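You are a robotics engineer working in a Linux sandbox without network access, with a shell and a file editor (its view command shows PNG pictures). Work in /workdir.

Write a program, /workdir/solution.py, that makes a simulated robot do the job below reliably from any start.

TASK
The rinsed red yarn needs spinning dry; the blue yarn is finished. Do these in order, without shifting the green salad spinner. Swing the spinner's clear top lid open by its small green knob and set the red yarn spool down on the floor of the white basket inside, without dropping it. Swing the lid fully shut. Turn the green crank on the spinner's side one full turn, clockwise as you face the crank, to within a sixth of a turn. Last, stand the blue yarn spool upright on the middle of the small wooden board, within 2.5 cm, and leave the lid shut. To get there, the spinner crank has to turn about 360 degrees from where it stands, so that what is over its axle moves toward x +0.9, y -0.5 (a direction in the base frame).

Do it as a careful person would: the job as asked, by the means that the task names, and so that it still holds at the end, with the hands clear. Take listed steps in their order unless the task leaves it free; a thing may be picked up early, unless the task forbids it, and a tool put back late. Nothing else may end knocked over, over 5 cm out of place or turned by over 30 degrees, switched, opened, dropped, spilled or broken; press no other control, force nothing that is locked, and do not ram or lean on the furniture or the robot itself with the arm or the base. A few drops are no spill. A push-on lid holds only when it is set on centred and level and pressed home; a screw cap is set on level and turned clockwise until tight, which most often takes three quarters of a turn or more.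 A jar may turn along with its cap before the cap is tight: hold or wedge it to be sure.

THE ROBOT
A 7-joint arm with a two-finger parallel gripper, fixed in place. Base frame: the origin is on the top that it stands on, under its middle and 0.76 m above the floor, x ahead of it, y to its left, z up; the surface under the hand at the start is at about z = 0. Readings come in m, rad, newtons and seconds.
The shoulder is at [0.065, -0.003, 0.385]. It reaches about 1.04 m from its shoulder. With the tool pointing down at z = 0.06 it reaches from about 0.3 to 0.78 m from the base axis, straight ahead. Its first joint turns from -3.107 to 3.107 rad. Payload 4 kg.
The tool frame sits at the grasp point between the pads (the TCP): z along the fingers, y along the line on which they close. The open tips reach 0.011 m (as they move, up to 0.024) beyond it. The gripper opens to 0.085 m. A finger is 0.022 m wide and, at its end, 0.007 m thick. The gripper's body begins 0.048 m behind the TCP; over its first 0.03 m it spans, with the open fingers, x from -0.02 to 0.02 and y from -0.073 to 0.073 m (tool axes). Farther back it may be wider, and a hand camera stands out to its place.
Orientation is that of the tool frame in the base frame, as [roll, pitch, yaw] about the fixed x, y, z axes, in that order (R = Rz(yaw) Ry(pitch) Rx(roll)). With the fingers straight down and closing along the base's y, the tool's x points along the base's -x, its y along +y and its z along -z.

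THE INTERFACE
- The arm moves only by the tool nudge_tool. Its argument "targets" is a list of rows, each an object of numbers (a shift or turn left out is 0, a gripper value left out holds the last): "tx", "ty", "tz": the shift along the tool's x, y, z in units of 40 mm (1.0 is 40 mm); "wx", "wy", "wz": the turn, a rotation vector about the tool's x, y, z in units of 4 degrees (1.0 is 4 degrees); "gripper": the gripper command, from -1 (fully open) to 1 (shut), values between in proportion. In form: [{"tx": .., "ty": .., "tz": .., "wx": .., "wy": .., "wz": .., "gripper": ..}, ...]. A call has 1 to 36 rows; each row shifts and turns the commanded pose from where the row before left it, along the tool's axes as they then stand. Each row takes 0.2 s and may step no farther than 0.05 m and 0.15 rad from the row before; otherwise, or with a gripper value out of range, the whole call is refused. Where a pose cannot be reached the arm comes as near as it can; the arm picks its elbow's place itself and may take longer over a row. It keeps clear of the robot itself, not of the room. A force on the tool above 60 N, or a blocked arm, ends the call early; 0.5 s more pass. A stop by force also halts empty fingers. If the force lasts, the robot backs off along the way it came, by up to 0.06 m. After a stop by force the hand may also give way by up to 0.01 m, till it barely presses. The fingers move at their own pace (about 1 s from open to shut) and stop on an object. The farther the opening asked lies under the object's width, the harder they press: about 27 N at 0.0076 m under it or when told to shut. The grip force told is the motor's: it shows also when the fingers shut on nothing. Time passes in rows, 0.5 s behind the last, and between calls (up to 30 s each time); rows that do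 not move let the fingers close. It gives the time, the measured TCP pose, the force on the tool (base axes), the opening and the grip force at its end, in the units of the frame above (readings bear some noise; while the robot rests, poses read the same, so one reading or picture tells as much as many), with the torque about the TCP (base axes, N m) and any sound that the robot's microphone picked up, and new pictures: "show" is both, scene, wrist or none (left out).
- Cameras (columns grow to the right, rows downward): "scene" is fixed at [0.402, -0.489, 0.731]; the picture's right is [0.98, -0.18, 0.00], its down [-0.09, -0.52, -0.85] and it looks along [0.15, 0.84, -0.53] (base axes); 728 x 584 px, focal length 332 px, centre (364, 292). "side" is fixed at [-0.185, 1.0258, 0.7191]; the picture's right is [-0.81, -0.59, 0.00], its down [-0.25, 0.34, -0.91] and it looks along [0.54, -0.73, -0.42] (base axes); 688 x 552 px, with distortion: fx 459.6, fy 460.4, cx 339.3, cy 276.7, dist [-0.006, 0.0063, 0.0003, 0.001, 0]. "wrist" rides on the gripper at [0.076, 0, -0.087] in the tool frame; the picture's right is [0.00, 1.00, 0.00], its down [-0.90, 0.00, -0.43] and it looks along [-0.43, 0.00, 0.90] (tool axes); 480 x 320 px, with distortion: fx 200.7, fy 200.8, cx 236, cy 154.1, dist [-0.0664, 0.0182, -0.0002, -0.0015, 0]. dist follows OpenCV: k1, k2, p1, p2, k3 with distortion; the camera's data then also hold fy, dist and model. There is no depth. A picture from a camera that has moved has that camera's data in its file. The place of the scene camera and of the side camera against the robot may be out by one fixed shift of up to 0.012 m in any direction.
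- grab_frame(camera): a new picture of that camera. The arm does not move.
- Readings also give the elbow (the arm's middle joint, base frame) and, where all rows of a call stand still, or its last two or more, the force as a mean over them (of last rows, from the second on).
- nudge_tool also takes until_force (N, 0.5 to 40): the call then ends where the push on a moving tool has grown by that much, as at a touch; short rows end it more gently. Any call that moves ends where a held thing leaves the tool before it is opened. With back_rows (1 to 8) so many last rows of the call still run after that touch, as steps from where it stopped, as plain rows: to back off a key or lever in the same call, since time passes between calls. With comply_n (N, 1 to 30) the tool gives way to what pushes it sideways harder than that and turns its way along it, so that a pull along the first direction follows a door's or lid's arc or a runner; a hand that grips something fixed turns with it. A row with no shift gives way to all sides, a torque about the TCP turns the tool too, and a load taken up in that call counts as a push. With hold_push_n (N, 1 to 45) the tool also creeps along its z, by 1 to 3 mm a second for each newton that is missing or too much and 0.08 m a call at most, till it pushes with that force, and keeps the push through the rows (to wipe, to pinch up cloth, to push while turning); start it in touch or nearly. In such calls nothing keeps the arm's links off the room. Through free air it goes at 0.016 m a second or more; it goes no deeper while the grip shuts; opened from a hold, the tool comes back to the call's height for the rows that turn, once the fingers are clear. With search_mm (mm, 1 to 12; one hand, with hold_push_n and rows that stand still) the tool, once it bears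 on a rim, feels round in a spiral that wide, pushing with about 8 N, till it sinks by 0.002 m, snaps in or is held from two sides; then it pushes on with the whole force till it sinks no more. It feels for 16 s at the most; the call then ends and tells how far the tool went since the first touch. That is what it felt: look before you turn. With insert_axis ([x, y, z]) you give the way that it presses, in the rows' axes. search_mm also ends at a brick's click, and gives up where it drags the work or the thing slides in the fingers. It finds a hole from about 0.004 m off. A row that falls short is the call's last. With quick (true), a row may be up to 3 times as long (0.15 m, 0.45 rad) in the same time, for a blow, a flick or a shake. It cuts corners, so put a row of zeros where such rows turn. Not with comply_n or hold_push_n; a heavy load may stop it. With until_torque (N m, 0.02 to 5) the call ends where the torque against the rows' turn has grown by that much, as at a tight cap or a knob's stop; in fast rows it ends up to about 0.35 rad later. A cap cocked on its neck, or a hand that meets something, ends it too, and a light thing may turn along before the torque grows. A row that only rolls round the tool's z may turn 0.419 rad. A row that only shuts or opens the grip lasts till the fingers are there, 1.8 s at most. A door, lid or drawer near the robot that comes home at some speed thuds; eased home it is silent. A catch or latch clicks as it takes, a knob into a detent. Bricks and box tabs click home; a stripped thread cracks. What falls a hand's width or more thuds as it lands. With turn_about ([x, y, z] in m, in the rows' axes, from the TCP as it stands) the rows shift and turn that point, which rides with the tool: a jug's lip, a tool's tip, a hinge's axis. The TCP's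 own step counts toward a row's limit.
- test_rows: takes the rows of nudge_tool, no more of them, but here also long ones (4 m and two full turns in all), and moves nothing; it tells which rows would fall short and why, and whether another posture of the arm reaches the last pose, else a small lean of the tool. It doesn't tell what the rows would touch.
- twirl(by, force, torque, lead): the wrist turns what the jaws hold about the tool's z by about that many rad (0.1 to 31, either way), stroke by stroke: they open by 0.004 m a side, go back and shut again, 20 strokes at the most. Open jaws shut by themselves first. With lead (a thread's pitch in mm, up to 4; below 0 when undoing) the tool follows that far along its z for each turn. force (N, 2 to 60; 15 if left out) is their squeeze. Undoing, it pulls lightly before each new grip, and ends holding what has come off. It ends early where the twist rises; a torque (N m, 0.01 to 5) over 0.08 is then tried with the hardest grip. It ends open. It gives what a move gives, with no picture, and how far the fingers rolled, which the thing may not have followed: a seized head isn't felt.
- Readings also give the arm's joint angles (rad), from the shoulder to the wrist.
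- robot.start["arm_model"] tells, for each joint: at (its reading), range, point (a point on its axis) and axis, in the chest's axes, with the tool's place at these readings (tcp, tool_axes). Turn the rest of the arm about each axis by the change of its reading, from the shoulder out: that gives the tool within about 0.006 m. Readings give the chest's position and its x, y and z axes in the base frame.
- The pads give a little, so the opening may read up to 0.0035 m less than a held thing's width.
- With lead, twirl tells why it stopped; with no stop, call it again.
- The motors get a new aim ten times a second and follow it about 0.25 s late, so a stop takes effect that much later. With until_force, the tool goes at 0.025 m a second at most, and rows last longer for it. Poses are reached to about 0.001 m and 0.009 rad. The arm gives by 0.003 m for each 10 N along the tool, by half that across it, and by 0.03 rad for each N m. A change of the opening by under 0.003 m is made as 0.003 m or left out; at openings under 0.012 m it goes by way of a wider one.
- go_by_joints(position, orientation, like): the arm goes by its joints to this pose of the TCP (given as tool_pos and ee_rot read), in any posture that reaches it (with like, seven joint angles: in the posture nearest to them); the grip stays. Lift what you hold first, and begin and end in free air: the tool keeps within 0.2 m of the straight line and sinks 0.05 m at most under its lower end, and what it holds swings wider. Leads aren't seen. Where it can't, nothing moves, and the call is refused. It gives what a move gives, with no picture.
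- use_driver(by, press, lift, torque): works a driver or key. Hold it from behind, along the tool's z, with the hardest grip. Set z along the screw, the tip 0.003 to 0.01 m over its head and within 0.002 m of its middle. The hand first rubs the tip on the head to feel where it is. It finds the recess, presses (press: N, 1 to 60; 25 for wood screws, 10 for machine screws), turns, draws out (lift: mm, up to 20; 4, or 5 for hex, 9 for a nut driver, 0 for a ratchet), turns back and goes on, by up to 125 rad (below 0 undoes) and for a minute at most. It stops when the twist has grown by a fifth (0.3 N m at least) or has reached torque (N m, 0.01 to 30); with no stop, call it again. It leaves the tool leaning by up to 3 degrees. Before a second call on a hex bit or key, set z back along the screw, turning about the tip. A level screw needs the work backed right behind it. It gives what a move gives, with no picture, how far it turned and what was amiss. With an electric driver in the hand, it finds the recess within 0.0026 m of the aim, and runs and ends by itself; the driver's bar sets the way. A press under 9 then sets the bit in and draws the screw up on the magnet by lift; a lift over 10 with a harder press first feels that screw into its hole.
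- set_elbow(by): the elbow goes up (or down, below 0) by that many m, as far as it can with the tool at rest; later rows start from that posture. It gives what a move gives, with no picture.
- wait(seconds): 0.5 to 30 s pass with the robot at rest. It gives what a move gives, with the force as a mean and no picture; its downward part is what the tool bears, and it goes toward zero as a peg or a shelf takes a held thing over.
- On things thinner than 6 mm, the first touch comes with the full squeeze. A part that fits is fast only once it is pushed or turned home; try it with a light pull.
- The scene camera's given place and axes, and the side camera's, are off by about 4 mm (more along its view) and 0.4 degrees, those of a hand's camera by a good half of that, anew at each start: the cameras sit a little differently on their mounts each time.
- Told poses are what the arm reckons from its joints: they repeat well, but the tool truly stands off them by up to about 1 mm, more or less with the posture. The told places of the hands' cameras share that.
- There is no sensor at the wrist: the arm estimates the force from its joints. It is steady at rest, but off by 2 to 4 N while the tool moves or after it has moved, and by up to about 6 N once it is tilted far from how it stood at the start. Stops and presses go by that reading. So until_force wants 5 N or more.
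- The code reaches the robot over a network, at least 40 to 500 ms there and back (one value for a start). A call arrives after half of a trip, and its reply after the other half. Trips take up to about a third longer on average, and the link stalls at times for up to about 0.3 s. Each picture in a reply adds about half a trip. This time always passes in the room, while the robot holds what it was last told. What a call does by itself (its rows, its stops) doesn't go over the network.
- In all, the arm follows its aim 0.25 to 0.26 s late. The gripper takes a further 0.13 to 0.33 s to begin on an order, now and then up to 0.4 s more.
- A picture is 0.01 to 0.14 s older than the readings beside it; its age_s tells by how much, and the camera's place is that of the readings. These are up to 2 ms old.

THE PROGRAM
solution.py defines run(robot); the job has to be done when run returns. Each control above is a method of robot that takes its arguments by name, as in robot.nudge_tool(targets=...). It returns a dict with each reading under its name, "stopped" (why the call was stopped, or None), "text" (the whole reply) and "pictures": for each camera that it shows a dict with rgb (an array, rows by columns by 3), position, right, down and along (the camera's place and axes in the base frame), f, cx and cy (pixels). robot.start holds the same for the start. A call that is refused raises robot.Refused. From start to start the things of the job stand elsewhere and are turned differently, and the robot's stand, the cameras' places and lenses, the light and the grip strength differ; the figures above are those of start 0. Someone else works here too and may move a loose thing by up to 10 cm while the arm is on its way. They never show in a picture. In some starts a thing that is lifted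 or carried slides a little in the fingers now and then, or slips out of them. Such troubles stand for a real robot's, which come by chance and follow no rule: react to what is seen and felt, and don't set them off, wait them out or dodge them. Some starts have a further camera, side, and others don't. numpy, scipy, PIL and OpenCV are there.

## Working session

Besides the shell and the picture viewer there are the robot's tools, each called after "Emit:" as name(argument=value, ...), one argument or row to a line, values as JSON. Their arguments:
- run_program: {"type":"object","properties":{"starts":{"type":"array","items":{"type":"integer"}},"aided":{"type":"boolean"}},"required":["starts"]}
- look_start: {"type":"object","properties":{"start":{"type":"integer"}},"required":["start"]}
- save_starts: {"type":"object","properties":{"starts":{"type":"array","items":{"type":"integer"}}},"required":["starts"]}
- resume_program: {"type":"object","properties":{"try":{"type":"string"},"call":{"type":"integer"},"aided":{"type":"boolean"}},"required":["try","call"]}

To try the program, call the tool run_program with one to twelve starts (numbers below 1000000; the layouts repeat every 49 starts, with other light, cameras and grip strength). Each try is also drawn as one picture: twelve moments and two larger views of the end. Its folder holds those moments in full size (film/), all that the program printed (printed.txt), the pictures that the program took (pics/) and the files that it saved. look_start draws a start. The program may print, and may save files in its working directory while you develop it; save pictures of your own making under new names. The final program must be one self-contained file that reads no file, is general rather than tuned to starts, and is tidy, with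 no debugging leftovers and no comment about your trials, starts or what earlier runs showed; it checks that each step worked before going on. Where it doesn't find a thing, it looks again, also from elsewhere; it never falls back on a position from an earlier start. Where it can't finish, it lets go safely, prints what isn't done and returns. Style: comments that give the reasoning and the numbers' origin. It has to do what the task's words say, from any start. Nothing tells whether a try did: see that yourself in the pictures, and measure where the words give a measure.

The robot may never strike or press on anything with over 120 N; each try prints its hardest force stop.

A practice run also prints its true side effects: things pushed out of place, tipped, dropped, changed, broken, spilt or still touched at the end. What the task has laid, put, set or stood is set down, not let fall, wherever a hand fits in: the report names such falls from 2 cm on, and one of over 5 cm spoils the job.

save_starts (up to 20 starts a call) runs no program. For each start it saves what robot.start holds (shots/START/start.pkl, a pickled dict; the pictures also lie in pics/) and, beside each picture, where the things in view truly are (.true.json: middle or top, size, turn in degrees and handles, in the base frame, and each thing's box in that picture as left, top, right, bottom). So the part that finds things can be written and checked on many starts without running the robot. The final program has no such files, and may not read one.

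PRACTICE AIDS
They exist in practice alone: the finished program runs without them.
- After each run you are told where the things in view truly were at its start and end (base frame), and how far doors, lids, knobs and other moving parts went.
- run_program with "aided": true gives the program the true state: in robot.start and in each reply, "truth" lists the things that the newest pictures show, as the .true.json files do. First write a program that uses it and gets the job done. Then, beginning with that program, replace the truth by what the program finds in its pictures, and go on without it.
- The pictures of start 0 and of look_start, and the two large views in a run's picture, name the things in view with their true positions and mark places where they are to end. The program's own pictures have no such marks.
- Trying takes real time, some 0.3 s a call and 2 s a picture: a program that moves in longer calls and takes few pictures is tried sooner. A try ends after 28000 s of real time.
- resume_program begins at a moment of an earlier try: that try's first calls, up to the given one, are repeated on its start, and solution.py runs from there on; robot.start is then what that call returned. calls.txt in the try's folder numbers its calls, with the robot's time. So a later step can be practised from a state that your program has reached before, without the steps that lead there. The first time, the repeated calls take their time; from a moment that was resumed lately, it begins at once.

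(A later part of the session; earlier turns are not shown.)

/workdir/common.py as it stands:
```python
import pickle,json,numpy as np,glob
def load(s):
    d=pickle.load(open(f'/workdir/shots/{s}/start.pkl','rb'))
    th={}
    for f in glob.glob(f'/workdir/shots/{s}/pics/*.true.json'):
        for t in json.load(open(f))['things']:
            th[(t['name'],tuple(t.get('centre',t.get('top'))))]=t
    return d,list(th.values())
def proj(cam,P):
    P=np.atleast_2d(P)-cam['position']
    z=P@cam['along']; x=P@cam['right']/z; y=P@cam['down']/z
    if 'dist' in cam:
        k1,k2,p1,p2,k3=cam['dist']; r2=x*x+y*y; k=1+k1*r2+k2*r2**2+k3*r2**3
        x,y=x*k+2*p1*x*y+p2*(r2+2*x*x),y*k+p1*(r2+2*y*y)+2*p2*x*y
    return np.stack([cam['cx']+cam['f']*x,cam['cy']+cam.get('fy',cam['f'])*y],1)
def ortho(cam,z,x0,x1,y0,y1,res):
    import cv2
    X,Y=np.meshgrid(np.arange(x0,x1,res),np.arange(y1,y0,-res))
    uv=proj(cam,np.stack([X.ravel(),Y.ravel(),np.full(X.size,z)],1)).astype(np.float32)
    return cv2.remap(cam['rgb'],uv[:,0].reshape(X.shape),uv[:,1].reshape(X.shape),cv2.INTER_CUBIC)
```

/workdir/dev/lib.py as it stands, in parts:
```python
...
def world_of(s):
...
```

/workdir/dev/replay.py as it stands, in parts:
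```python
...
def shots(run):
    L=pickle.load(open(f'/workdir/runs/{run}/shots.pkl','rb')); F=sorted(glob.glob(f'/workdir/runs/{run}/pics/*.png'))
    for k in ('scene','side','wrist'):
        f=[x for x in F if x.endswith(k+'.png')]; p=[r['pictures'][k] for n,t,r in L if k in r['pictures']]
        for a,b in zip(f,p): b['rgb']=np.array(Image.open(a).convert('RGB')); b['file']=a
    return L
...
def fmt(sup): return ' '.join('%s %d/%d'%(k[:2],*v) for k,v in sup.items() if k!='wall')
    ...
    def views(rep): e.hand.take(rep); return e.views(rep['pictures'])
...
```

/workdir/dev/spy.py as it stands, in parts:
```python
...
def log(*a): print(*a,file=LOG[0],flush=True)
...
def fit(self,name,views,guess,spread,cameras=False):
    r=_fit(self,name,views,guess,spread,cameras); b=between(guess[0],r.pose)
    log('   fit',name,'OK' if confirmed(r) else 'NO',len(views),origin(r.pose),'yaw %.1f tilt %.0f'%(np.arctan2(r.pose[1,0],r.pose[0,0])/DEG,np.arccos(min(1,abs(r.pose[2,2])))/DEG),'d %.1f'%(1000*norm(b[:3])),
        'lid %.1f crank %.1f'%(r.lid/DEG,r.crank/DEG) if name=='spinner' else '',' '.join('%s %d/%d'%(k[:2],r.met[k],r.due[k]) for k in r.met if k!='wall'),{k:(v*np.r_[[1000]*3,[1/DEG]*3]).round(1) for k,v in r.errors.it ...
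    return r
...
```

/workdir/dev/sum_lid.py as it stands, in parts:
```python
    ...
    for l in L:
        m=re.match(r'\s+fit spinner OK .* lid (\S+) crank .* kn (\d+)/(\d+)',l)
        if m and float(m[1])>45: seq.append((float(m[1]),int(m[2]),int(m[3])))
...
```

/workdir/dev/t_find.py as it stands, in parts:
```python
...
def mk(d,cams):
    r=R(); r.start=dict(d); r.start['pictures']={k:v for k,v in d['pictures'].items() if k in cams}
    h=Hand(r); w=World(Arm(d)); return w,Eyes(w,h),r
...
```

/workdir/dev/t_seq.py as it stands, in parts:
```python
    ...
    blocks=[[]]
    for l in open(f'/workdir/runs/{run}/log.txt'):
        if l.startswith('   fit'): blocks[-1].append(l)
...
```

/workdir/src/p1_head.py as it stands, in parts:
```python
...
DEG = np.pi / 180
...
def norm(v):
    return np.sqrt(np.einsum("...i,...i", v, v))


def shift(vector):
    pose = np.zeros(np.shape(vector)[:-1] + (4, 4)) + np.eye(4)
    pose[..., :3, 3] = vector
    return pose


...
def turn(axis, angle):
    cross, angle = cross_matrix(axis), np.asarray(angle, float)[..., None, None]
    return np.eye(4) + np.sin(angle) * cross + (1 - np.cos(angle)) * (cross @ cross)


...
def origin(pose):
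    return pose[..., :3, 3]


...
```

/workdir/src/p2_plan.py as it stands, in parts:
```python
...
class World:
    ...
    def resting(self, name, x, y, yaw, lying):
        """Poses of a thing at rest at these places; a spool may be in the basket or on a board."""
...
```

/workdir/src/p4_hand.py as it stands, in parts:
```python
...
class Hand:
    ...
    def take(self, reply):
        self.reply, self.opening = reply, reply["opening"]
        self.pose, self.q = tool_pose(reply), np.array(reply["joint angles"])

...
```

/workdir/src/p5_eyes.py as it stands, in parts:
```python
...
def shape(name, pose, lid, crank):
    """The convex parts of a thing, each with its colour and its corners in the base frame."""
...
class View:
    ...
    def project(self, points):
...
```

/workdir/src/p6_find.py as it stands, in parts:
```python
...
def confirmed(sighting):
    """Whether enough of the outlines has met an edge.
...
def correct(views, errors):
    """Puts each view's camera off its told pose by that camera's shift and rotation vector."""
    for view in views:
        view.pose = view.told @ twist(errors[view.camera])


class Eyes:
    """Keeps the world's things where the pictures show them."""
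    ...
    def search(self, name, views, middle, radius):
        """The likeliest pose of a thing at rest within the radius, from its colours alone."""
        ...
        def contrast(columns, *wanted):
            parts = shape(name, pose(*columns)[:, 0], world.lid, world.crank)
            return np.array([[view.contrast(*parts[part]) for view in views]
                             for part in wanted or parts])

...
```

View /workdir/runs/037_start20121/pics/000_scene.png

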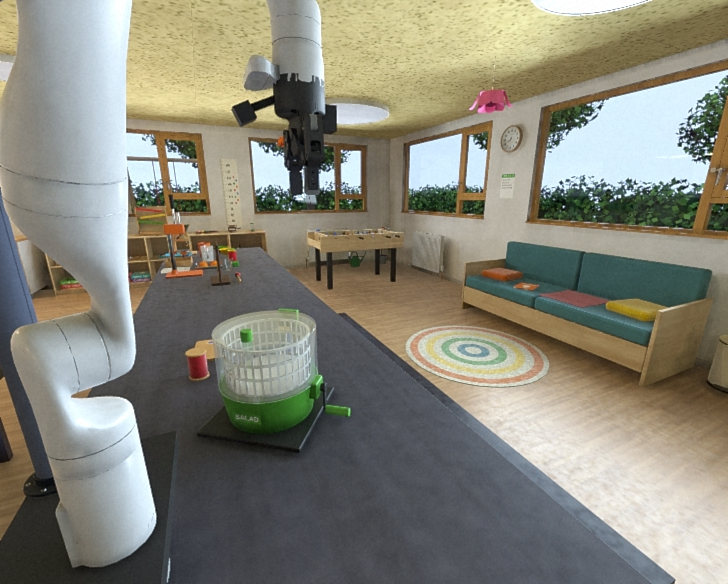

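```bash
cd /workdir && python - <<'E'
from PIL import Image, ImageDraw
import glob
fs=sorted(glob.glob('runs/037_start20121/pics/*_wrist.png'))[1:17]
W=Image.new('RGB',(480*4,320*4))
for i,f in enumerate(fs):
    im=Image.open(f).convert('RGB'); ImageDraw.Draw(im).text((4,4),f[-13:],fill=(255,255,0))
    W.paste(im,(480*(i%4),320*(i//4)))
W.save('/tmp/m20121.png')
E
cat dev/replay.py dev/t_find.py dev/lib.py
```

```text
from t_find import *
import pickle, os
from PIL import Image
def shots(run):
    L=pickle.load(open(f'/workdir/runs/{run}/shots.pkl','rb')); F=sorted(glob.glob(f'/workdir/runs/{run}/pics/*.png'))
    for k in ('scene','side','wrist'):
        f=[x for x in F if x.endswith(k+'.png')]; p=[r['pictures'][k] for n,t,r in L if k in r['pictures']]
        for a,b in zip(f,p): b['rgb']=np.array(Image.open(a).convert('RGB')); b['file']=a
    return L
def true_spinner(th):
    lid=[t for t in th if t['name']=='spinner lid']; cr=[t for t in th if t['name']=='spinner crank']
    if not(lid and cr): return None
    lid,cr=lid[0],cr[0]; la,ca=lid['now']*DEG,cr['now']*DEG
    A=np.array([HINGE,origin(knob_pose(la)@slide(Z,-.012)),[.142,0,0],origin(handle_pose(ca)@slide(Z,-.0295))])[:,:2]@[1,1j]
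    B=np.array([lid['pivot'],lid['handles'][0],cr['pivot'],cr['handles'][0]])[:,:2]@[1,1j]
    yaw=np.angle(((B-B.mean())*(A-A.mean()).conj()).sum()); o=B.mean()-np.exp(1j*yaw)*A.mean()
    return shift([o.real,o.imag,lid['pivot'][2]-.244])@turn(Z,yaw),la,ca
def fmt(sup): return ' '.join('%s %d/%d'%(k[:2],*v) for k,v in sup.items() if k!='wall')
if __name__=='__main__':
  for run in sys.argv[1:]:
    L=shots(run); w,e,r=mk(L[0][2],['scene','wrist']); V=e.views(r.start['pictures'])
    def views(rep): e.hand.take(rep); return e.views(rep['pictures'])
    for n,t,rep in L:
        if t=='survey': V+=views(rep)
    T=true_spinner(L[0][2]['truth'])[0]
    p0=e.search('spinner',V); p,l,c,sup=e.fit('spinner',V,p0,Eyes.ON_TABLE*[3,3,40,0,0,3,0,0],True); w.things['spinner']=p
    U=np.r_[[1000]*3,[1/DEG]*3]
    print(run,(between(T,p0)*U).round(1),(between(T,p)*U).round(1),fmt(sup),{k:(v*U).round(2) for k,v in e.errors.items()})
    for n in ('board','red spool','blue spool'):
        p,l,c,sup=e.fit(n,V,e.search(n,V),Eyes.ON_TABLE*[1,1,1,0,0,1,0,0]); w.things[n]=p
        print('   ',n,min(norm(origin(p)[:2]-t['centre'][:2]) for t in L[0][2]['truth'] if 'centre' in t).round(4),fmt(sup))
    del w.things['red spool']
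    for n,t,rep in L:
        if 'lid' in t or 'crank' in t:
            tr=true_spinner(rep['truth'])
            if tr is None: continue
            w.lid,w.crank=tr[1]+.01,tr[2]-.02
            p,l,c,sup=e.fit('spinner',views(rep),w.spinner,Eyes.ON_TABLE); w.things['spinner']=p
            part=(lambda p,l,c:p@knob_pose(l)) if 'lid' in t else (lambda p,l,c:p@handle_pose(c))
            print('   ',t,list(rep['pictures']),(between(tr[0],p)*U).round(1)[[0,1,2,5]],'lid %.1f crank %.1f'%((l-tr[1])/DEG,(c-tr[2])/DEG),'part',(between(part(*tr),part(p,l,c))*U)[:3].round(1),fmt(sup))
from lib import *
class R: pass
def mk(d,cams):
    r=R(); r.start=dict(d); r.start['pictures']={k:v for k,v in d['pictures'].items() if k in cams}
    h=Hand(r); w=World(Arm(d)); return w,Eyes(w,h),r
def fmt(r): return ' '.join('%s %d/%d'%(k[:2],r.met[k],r.due[k]) for k in r.met if k!='wall')
last=[None]; _fit=Eyes.fit
def fit(*a,**k): last[0]=_fit(*a,**k); return last[0]
Eyes.fit=fit
if __name__=='__main__':
  cams=sys.argv[1].split(',')
  for s in map(int,sys.argv[2:]):
    d,true=world_of(s); w,e,r=mk(d,cams); V=e.views(r.start['pictures']); out=[]; t0=time.time()
    for n in ('spinner','board','red spool','blue spool'):
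        ok=e.calibrate(V) if n=='spinner' else e.find(n,V)
        b=between(true.things[n],last[0].pose)
        ya=(b[5]/DEG+90)%180-90 if n=='board' else b[5]/DEG if n=='spinner' else np.arccos(min(1,last[0].pose[2,2]))/DEG
        bad=norm(b[:3])>.035 or abs(ya)>8
        out.append('%s%s %2.0fmm %2.0f° %s'%({(1,1):'!!!FALSE ',(1,0):'',(0,1):'(lost) ',(0,0):'(MISSED) '}[int(ok),int(bad)],n[:3],1000*norm(b[:3]),ya,fmt(last[0]) if bad or not ok else ''))
        if 'spinner' not in w.things: break
    print(s,'%.0fs'%(time.time()-t0),' | '.join(out),flush=True)
import sys,time,glob; sys.path.insert(0,'/workdir'); sys.path.insert(0,'/workdir/dev')
from common import load,proj
from fit0 import pose_truth
for f in sorted(glob.glob('/workdir/src/p*.py')): exec(compile(open(f).read(),f,'exec'))
np.set_printoptions(precision=3,suppress=True,linewidth=200)
def tool_of(d):
    T=shift(d['tool_pos']); T[:3,:3]=Rotation.from_euler('xyz',d['ee_rot']).as_matrix(); return T
def cam_of(c):
    T=shift(c['position']); T[:3,:3]=np.array([c['right'],c['down'],c['along']]).T; return T
def world_of(s):
    d,th=load(s); w=World(Arm(d)); p=pose_truth(th); w.things['spinner']=shift(p[:3])@turn(Z,p[3])
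    sp=[t for t in th if t['name']=='yarn spool']
    def redness(t):
        r=0
        for c in d['pictures'].values():
            u=proj(c,t['centre'])[0].astype(int)
            if 0<=u[0]<c['rgb'].shape[1] and 0<=u[1]<c['rgb'].shape[0]: px=c['rgb'][u[1],u[0]].astype(float); r+=px[0]-px[1]
        return r
    sp.sort(key=redness); w.things['blue spool']=shift(sp[0]['centre']); w.things['red spool']=shift(sp[1]['centre'])
    b=[t for t in th if t['name']=='breakfast board'][0]; w.things['board']=shift(np.r_[b['centre'][:2],w.table])@turn(Z,(b['yaw']+90)*DEG)
    return d,w
```

View /tmp/m20121.png

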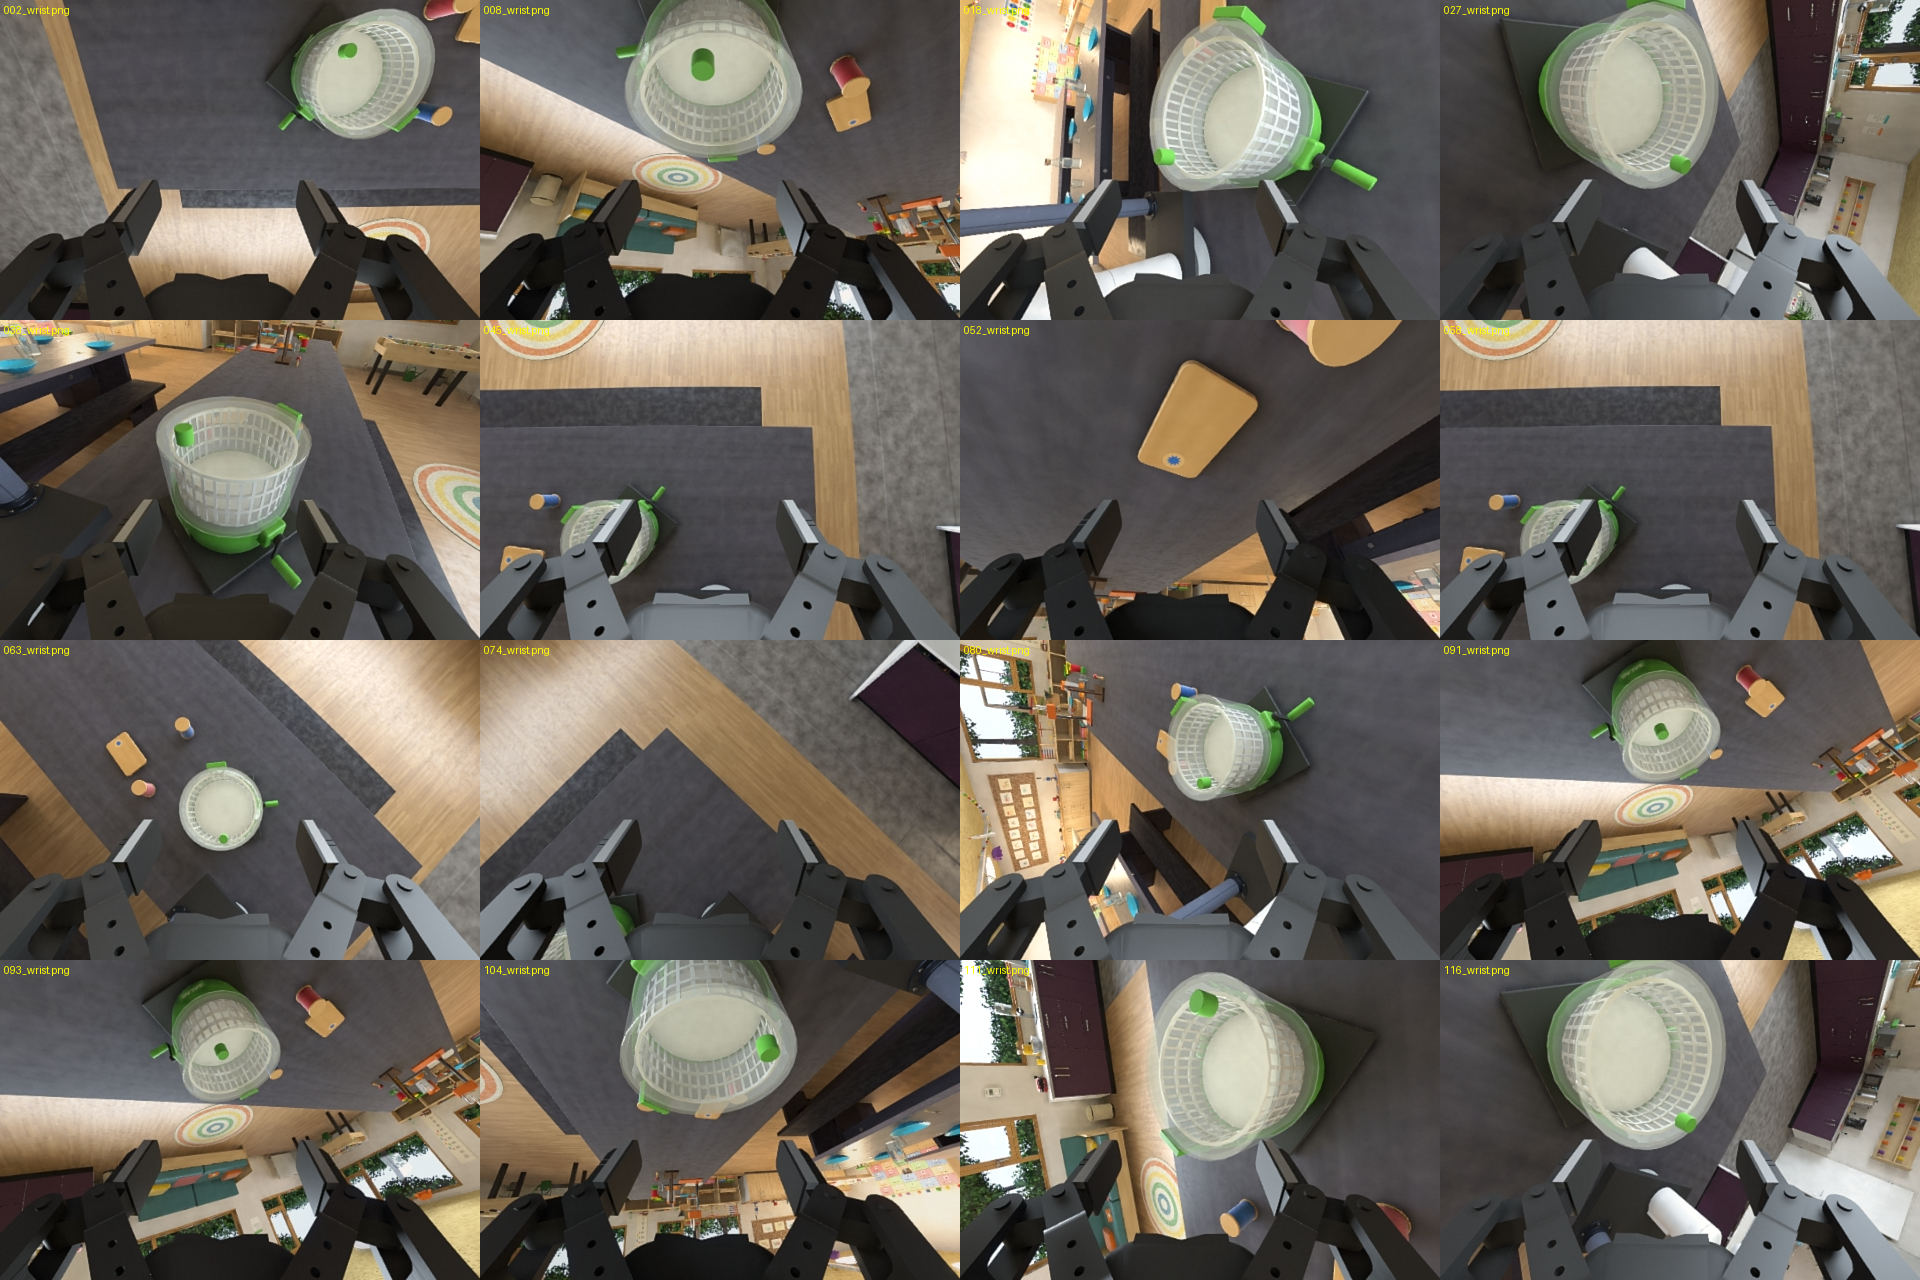

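```bash
cd /workdir/dev && cat spy.py | head -80; cat > t_20121.py <<'E'
from replay import *
L=shots('037_start20121')
w,e,r=mk(L[0][2],['scene','wrist'])
w.things['spinner']=shift([0.3328,0.3447,-0.0004])@turn(Z,-37.1*DEG)
e.errors={'scene':np.r_[np.array([-8.8,10,3.6])/1000,np.array([-.3,-.2,-.1])*DEG],'wrist':np.r_[np.array([4.6,3.8,-3.2])/1000,np.array([0,0,-.1])*DEG]}
true=shift([0.445,0.708,0.0446])
pairs=[(L[i][2],L[i+1][2]) for i in range(1,len(L)-1,2)]
for a,b in pairs[:12]:
    e.hand.take(b); V=e.views({**a['pictures'],**b['pictures']}); correct(V,e.errors)
    def sc(p):
        parts=shape('blue spool',p,0,0); c=np.array([[v.contrast(*parts[k]) for v in V] for k in parts]); return c.sum(1),-np.log(.2+c.sum(1)).sum()
    p=e.search('blue spool',V,np.zeros(3),1.1)
    px=V[1].project(origin(true)[None])[0].astype(int)
    print(b['pictures']['wrist']['file'][-13:],'true',*sc(true),'found',origin(p),*sc(p),px)
    if 0<px[0]<470 and 0<px[1]<310:
        s=e.fit('blue spool',V,(true,0,0),Eyes.UPRIGHT); print('   fit at true',confirmed(s),fmt(s))
E
python t_20121.py
```

```text
import pickle, time
np.set_printoptions(precision=4,suppress=True,linewidth=200)
LOG=[None]
def log(*a): print(*a,file=LOG[0],flush=True)
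class Spy:
    def __init__(s,robot):
        s.r=robot; s.start=robot.start; s.Refused=robot.Refused; s.n=0; s.arm=Arm(robot.start); s.shots=[]; s.tag='start'; LOG[0]=open('log.txt','w')
        s.note(robot.start,'start',{})
    def note(s,d,name,k):
        if 'tool_pos' not in d: d={**s.last,**d,'text':''}
        s.last={a:b for a,b in d.items() if a!='pictures'}
        q=np.array(d['joint angles']); want=None
        if 'like' in k: want=np.array(k['like'])
        if 'targets' in k and len(k['targets'])>1 and not d['stopped']:
            T=s.T; P=[]
            for r in k['targets']: T=T@twist(np.array([r.get(a,0) for a in Hand.ROW_KEYS])*Hand.ROW_UNITS); P.append(T)
            want=s.arm.follow(s.q,np.array(P))[-1]
        el=lambda q:place(s.arm.moves(q)[2],s.arm.points[3:4])[0]
        e=0 if want is None else norm(el(want)-el(q)); s.q=q; s.T=tool_pose(d)
        extra=[l for l in d['text'].split('\n') if l and l.split(':')[0] not in ('t','tool_pos','ee_rot','ft_force','wrist_torque','opening','finger_force','joint angles','elbow','chest position','chest axes','mean force') and not l.startswith('joints allow')]
        fr=sys._getframe(); st=[]
        while fr:
            if type(fr.f_locals.get('self')).__name__=='Job': st.append(fr.f_code.co_name)
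            fr=fr.f_back
        s.tag='/'.join(x for x in st[::-1] if '<' not in x)
        if name!='grab_frame': log(s.n,s.tag,name[:5],len(k.get('targets',[])),'t',d['t'],d['tool_pos'],'F',d['ft_force'],'op',d['opening'],d['finger_force'],'q',d['joint angles'],'elb %.3f'%e,d['stopped'] or '',extra or '')
        if d.get('pictures'): s.shots.append((s.n,s.tag,{**d,'pictures':{c:{a:b for a,b in p.items() if a!='rgb'} for c,p in d['pictures'].items()}}))
    def __getattr__(s,name):
        f=getattr(s.r,name)
        def call(**k):
            try: d=f(**k)
            except s.Refused as e: log('REFUSED',name,e); raise
            s.n+=1; s.note(d,name,k); return d
        return call
import sys
_fit=Eyes.fit
def fit(self,name,views,guess,spread,cameras=False):
    r=_fit(self,name,views,guess,spread,cameras); b=between(guess[0],r.pose)
    log('   fit',name,'OK' if confirmed(r) else 'NO',len(views),origin(r.pose),'yaw %.1f tilt %.0f'%(np.arctan2(r.pose[1,0],r.pose[0,0])/DEG,np.arccos(min(1,abs(r.pose[2,2])))/DEG),'d %.1f'%(1000*norm(b[:3])),
        'lid %.1f crank %.1f'%(r.lid/DEG,r.crank/DEG) if name=='spinner' else '',' '.join('%s %d/%d'%(k[:2],r.met[k],r.due[k]) for k in r.met if k!='wall'),{k:(v*np.r_[[1000]*3,[1/DEG]*3]).round(1) for k,v in r.errors.items()} if cameras else '')
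    return r
Eyes.fit=fit
_run=run
def run(robot):
    robot=Spy(robot); t0=time.process_time()
    try: _run(robot)
    finally:
        pickle.dump(robot.shots,open('shots.pkl','wb')); log('cpu',time.process_time()-t0)
002_wrist.png true [0.995 0.    0.267] 2.191568 found [0.895 0.204 0.03 ] [0.946 0.986 0.   ] 1.3025708 [429 113]Traceback (most recent call last):
  File "/workdir/dev/t_20121.py", line 16, in <module>
    s=e.fit('blue spool',V,(true,0,0),Eyes.UPRIGHT); print('   fit at true',confirmed(s),fmt(s))
                                                                                         ~~~^^^
  File "/workdir/dev/replay.py", line 18, in fmt
    def fmt(sup): return ' '.join('%s %d/%d'%(k[:2],*v) for k,v in sup.items() if k!='wall')
                                                                   ^^^^^^^^^
AttributeError: 'Sighting' object has no attribute 'items'
```

```bash
cd /workdir/dev && sed -i 's/^L=shots/from t_find import fmt\nL=shots/' t_20121.py && python t_20121.py
```

```text
002_wrist.png true [0.995 0.    0.267] 2.191568 found [0.895 0.204 0.03 ] [0.946 0.986 0.   ] 1.3025708 [429 113]
   fit at true True to 21/21 fo 0/0 ya 9/13
008_wrist.png true [0.972 0.    0.   ] 3.060563 found [0.149 0.627 0.045] [1.25  1.027 0.   ] 1.0330153 [284 139]
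   fit at true True to 15/15 fo 0/0 ya 0/1
018_wrist.png true [0.005 0.    0.   ] 4.8053184 found [0.149 0.633 0.045] [1.233 0.895 0.   ] 1.1590356 [328 -43]
027_wrist.png true [0. 0. 0.] 4.828314 found [0.776 0.007 0.03 ] [0.715 0.54  0.151] 1.4365823 [ -37 -290]
038_wrist.png true [0.23 0.   0.  ] 4.062992 found [-0.148  0.509  0.03 ] [0.947 1.1   0.   ] 1.2096717 [291 115]
   fit at true False to 0/0 fo 0/0 ya 0/0
045_wrist.png true [1.024 0.    0.471] 1.8068134 found [0.445 0.705 0.045] [1.024 0.    0.562] 1.6786896 [ 64 180]
   fit at true True to 16/16 fo 0/0 ya 11/13
052_wrist.png true [0.004 0.    0.   ] 4.8084087 found [0.192 0.824 0.03 ] [0.989 0.625 0.188] 0.9675945 [-164 -170]
058_wrist.png true [0.976 0.    0.506] 1.7953842 found [0.98  0.149 0.03 ] [0.655 1.072 0.   ] 1.5252018 [ 64 181]
   fit at true True to 16/16 fo 0/0 ya 12/13
063_wrist.png true [1.    0.009 0.301] 2.072573 found [-0.167  0.273  0.03 ] [0.962 1.29  0.   ] 1.0603504 [184  88]
   fit at true True to 15/15 fo 0/0 ya 5/8
074_wrist.png true [0. 0. 0.] 4.828314 found [0.936 0.499 0.03 ] [1.264 0.663 0.   ] 1.3754406 [ 37 343]
080_wrist.png true [0.941 0.    0.309] 2.1520908 found [0.197 0.812 0.03 ] [0.875 1.227 0.   ] 1.1821432 [223  52]
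   fit at true True to 14/14 fo 0/0 ya 7/8
091_wrist.png true [0.947 0.    0.   ] 3.0817757 found [0.147 0.624 0.045] [1.131 1.085 0.   ] 1.0724827 [271 107]
   fit at true False to 12/12 fo 0/0 ya 0/1
```

```bash
cd /workdir/dev && cat > t_score.py <<'E'
from replay import *
from t_find import fmt
import re
def srch(e,name,views,wanted,floor):
    world=e.world; correct(views,e.errors)
    def pose(x,y,z,yaw,tipped): return world.resting(name,x,y,yaw,tipped>0)
    def together(*c):
        parts=shape(name,pose(*c)[:,0],world.lid,world.crank)
        con=np.array([[v.contrast(*parts[p]) for v in views] for p in wanted])
        return -np.log(np.array(floor)[:,None]+con.sum(1)).sum(0)
    low=np.array([-1.1,-1.1,world.table,-np.pi,-1]); high=np.array([1.1,1.1,world.table,np.pi,1])
    c,_=search(together,low,high,44000,(0.3,0.3,0.3,3,0)); return pose(*c[:,None])[0]
VAR={'A':(('top','foot','yarn'),(.2,.2,.2)),'B':(('top','yarn'),(.2,.2)),'C':(('top','yarn'),(.2,.05)),'D':(('top','yarn'),(.05,.05))}
if __name__=='__main__':
 for run in sys.argv[1:]:
    s=int(run.split('start')[1]); L=shots(run); _,true=world_of(s%49)
    w,e,r=mk(L[0][2],['scene','wrist']); w.things['spinner']=true.spinner
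    txt=open(f'/workdir/runs/{run}/log.txt').read()
    ln=[l for l in txt.split('\n') if 'fit spinner OK' in l and "'wrist'" in l][-1]
    er=eval(ln[ln.index('{'):].replace('array','np.array'))
    e.errors={k:er[k]*np.r_[[.001]*3,[DEG]*3] for k in e.errors}
    sc=None; n=0
    for _,t,rep in L[1:]:
        if not t.startswith('survey'): break
        if 'scene' in rep['pictures']: sc=rep['pictures']['scene']
        if 'wrist' not in rep['pictures']: continue
        n+=1
        if n>10: break
        e.hand.take(rep)
        for cams in ({'scene':sc,'wrist':rep['pictures']['wrist']},{'wrist':rep['pictures']['wrist']}):
          V=e.views(cams)
          for name in ('red spool','blue spool'):
            for k in ('board','red spool','blue spool'): w.things[k]=true.things[k]
            f=e.fit(name,V,(true.things[name],0,0),Eyes.UPRIGHT)
            if not(confirmed(f) and f.met['yarn']>=7.5): continue
            if len(V)==2 and n>1 and f.close['top']==0: continue
            res={k:int(norm(origin(srch(e,name,V,*v))-origin(f.pose))<0.025) for k,v in VAR.items()}
            print(run,n,len(V),name,fmt(f),' '.join(f'{k}{v}' for k,v in res.items()),flush=True)
E
R=$(ls -d ../runs/037_start* ../runs/034_start* ../runs/035_start* | xargs -n1 basename); echo $R | wc -w
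export OMP_NUM_THREADS=1 OPENBLAS_NUM_THREADS=1
(timeout 560 python t_score.py $(echo "$R" | awk 'NR%2==0' | tac) > /tmp/sc0.txt 2>&1 &
timeout 560 python t_score.py $(echo "$R" | awk 'NR%2==1' | tac) > /tmp/sc1.txt 2>&1 ; wait)
cat /tmp/sc0.txt /tmp/sc1.txt | wc -l; for k in A B C D; do echo $k $(cat /tmp/sc?.txt | grep -c "${k}1"); done; cat /tmp/sc?.txt | grep -E "[BCD]0|Error" | head -50
```

```text
36
191
A 166
B 178
C 183
D 178
037_start20136 3 1 red spool to 20/20 fo 1/1 ya 18/18 A0 B1 C1 D0
037_start20134 1 1 red spool to 4/11 fo 7/7 ya 25/31 A0 B0 C0 D0
037_start20128 3 1 red spool to 20/21 fo 1/1 ya 9/9 A0 B1 C0 D1
037_start20121 1 2 blue spool to 21/21 fo 0/0 ya 9/13 A0 B1 C0 D0
037_start20121 1 1 blue spool to 21/21 fo 0/0 ya 9/13 A0 B0 C1 D1
037_start20113 3 1 red spool to 22/23 fo 0/0 ya 9/9 A1 B0 C0 D0
035_start19646 3 1 red spool to 12/20 fo 0/0 ya 14/18 A0 B0 C0 D0
035_start19644 1 1 red spool to 0/7 fo 8/8 ya 29/32 A0 B0 C0 D0
035_start19632 4 1 blue spool to 7/9 fo 1/4 ya 17/18 A0 B0 C1 D1
037_start20135 1 1 blue spool to 12/16 fo 9/10 ya 19/19 A1 B0 C1 D0
037_start20135 5 1 red spool to 34/34 fo 1/1 ya 13/13 A0 B1 C1 D0
037_start20122 4 1 red spool to 22/22 fo 1/1 ya 19/19 A1 B0 C1 D0
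035_start19645 1 1 blue spool to 17/19 fo 2/10 ya 19/20 A1 B0 C1 D1
035_start19640 1 1 blue spool to 24/29 fo 3/12 ya 23/34 A1 B1 C1 D0
035_start19640 4 1 red spool to 33/36 fo 0/0 ya 8/9 A0 B0 C0 D0
035_start19634 2 2 blue spool to 25/32 fo 2/2 ya 19/37 A1 B1 C1 D0
035_start19634 3 1 blue spool to 6/7 fo 10/10 ya 9/16 A0 B0 C0 D0
035_start19623 2 1 red spool to 18/19 fo 5/6 ya 12/13 A1 B0 C1 D1
035_start19606 1 1 red spool to 15/28 fo 11/11 ya 35/35 A1 B0 C1 D1
```

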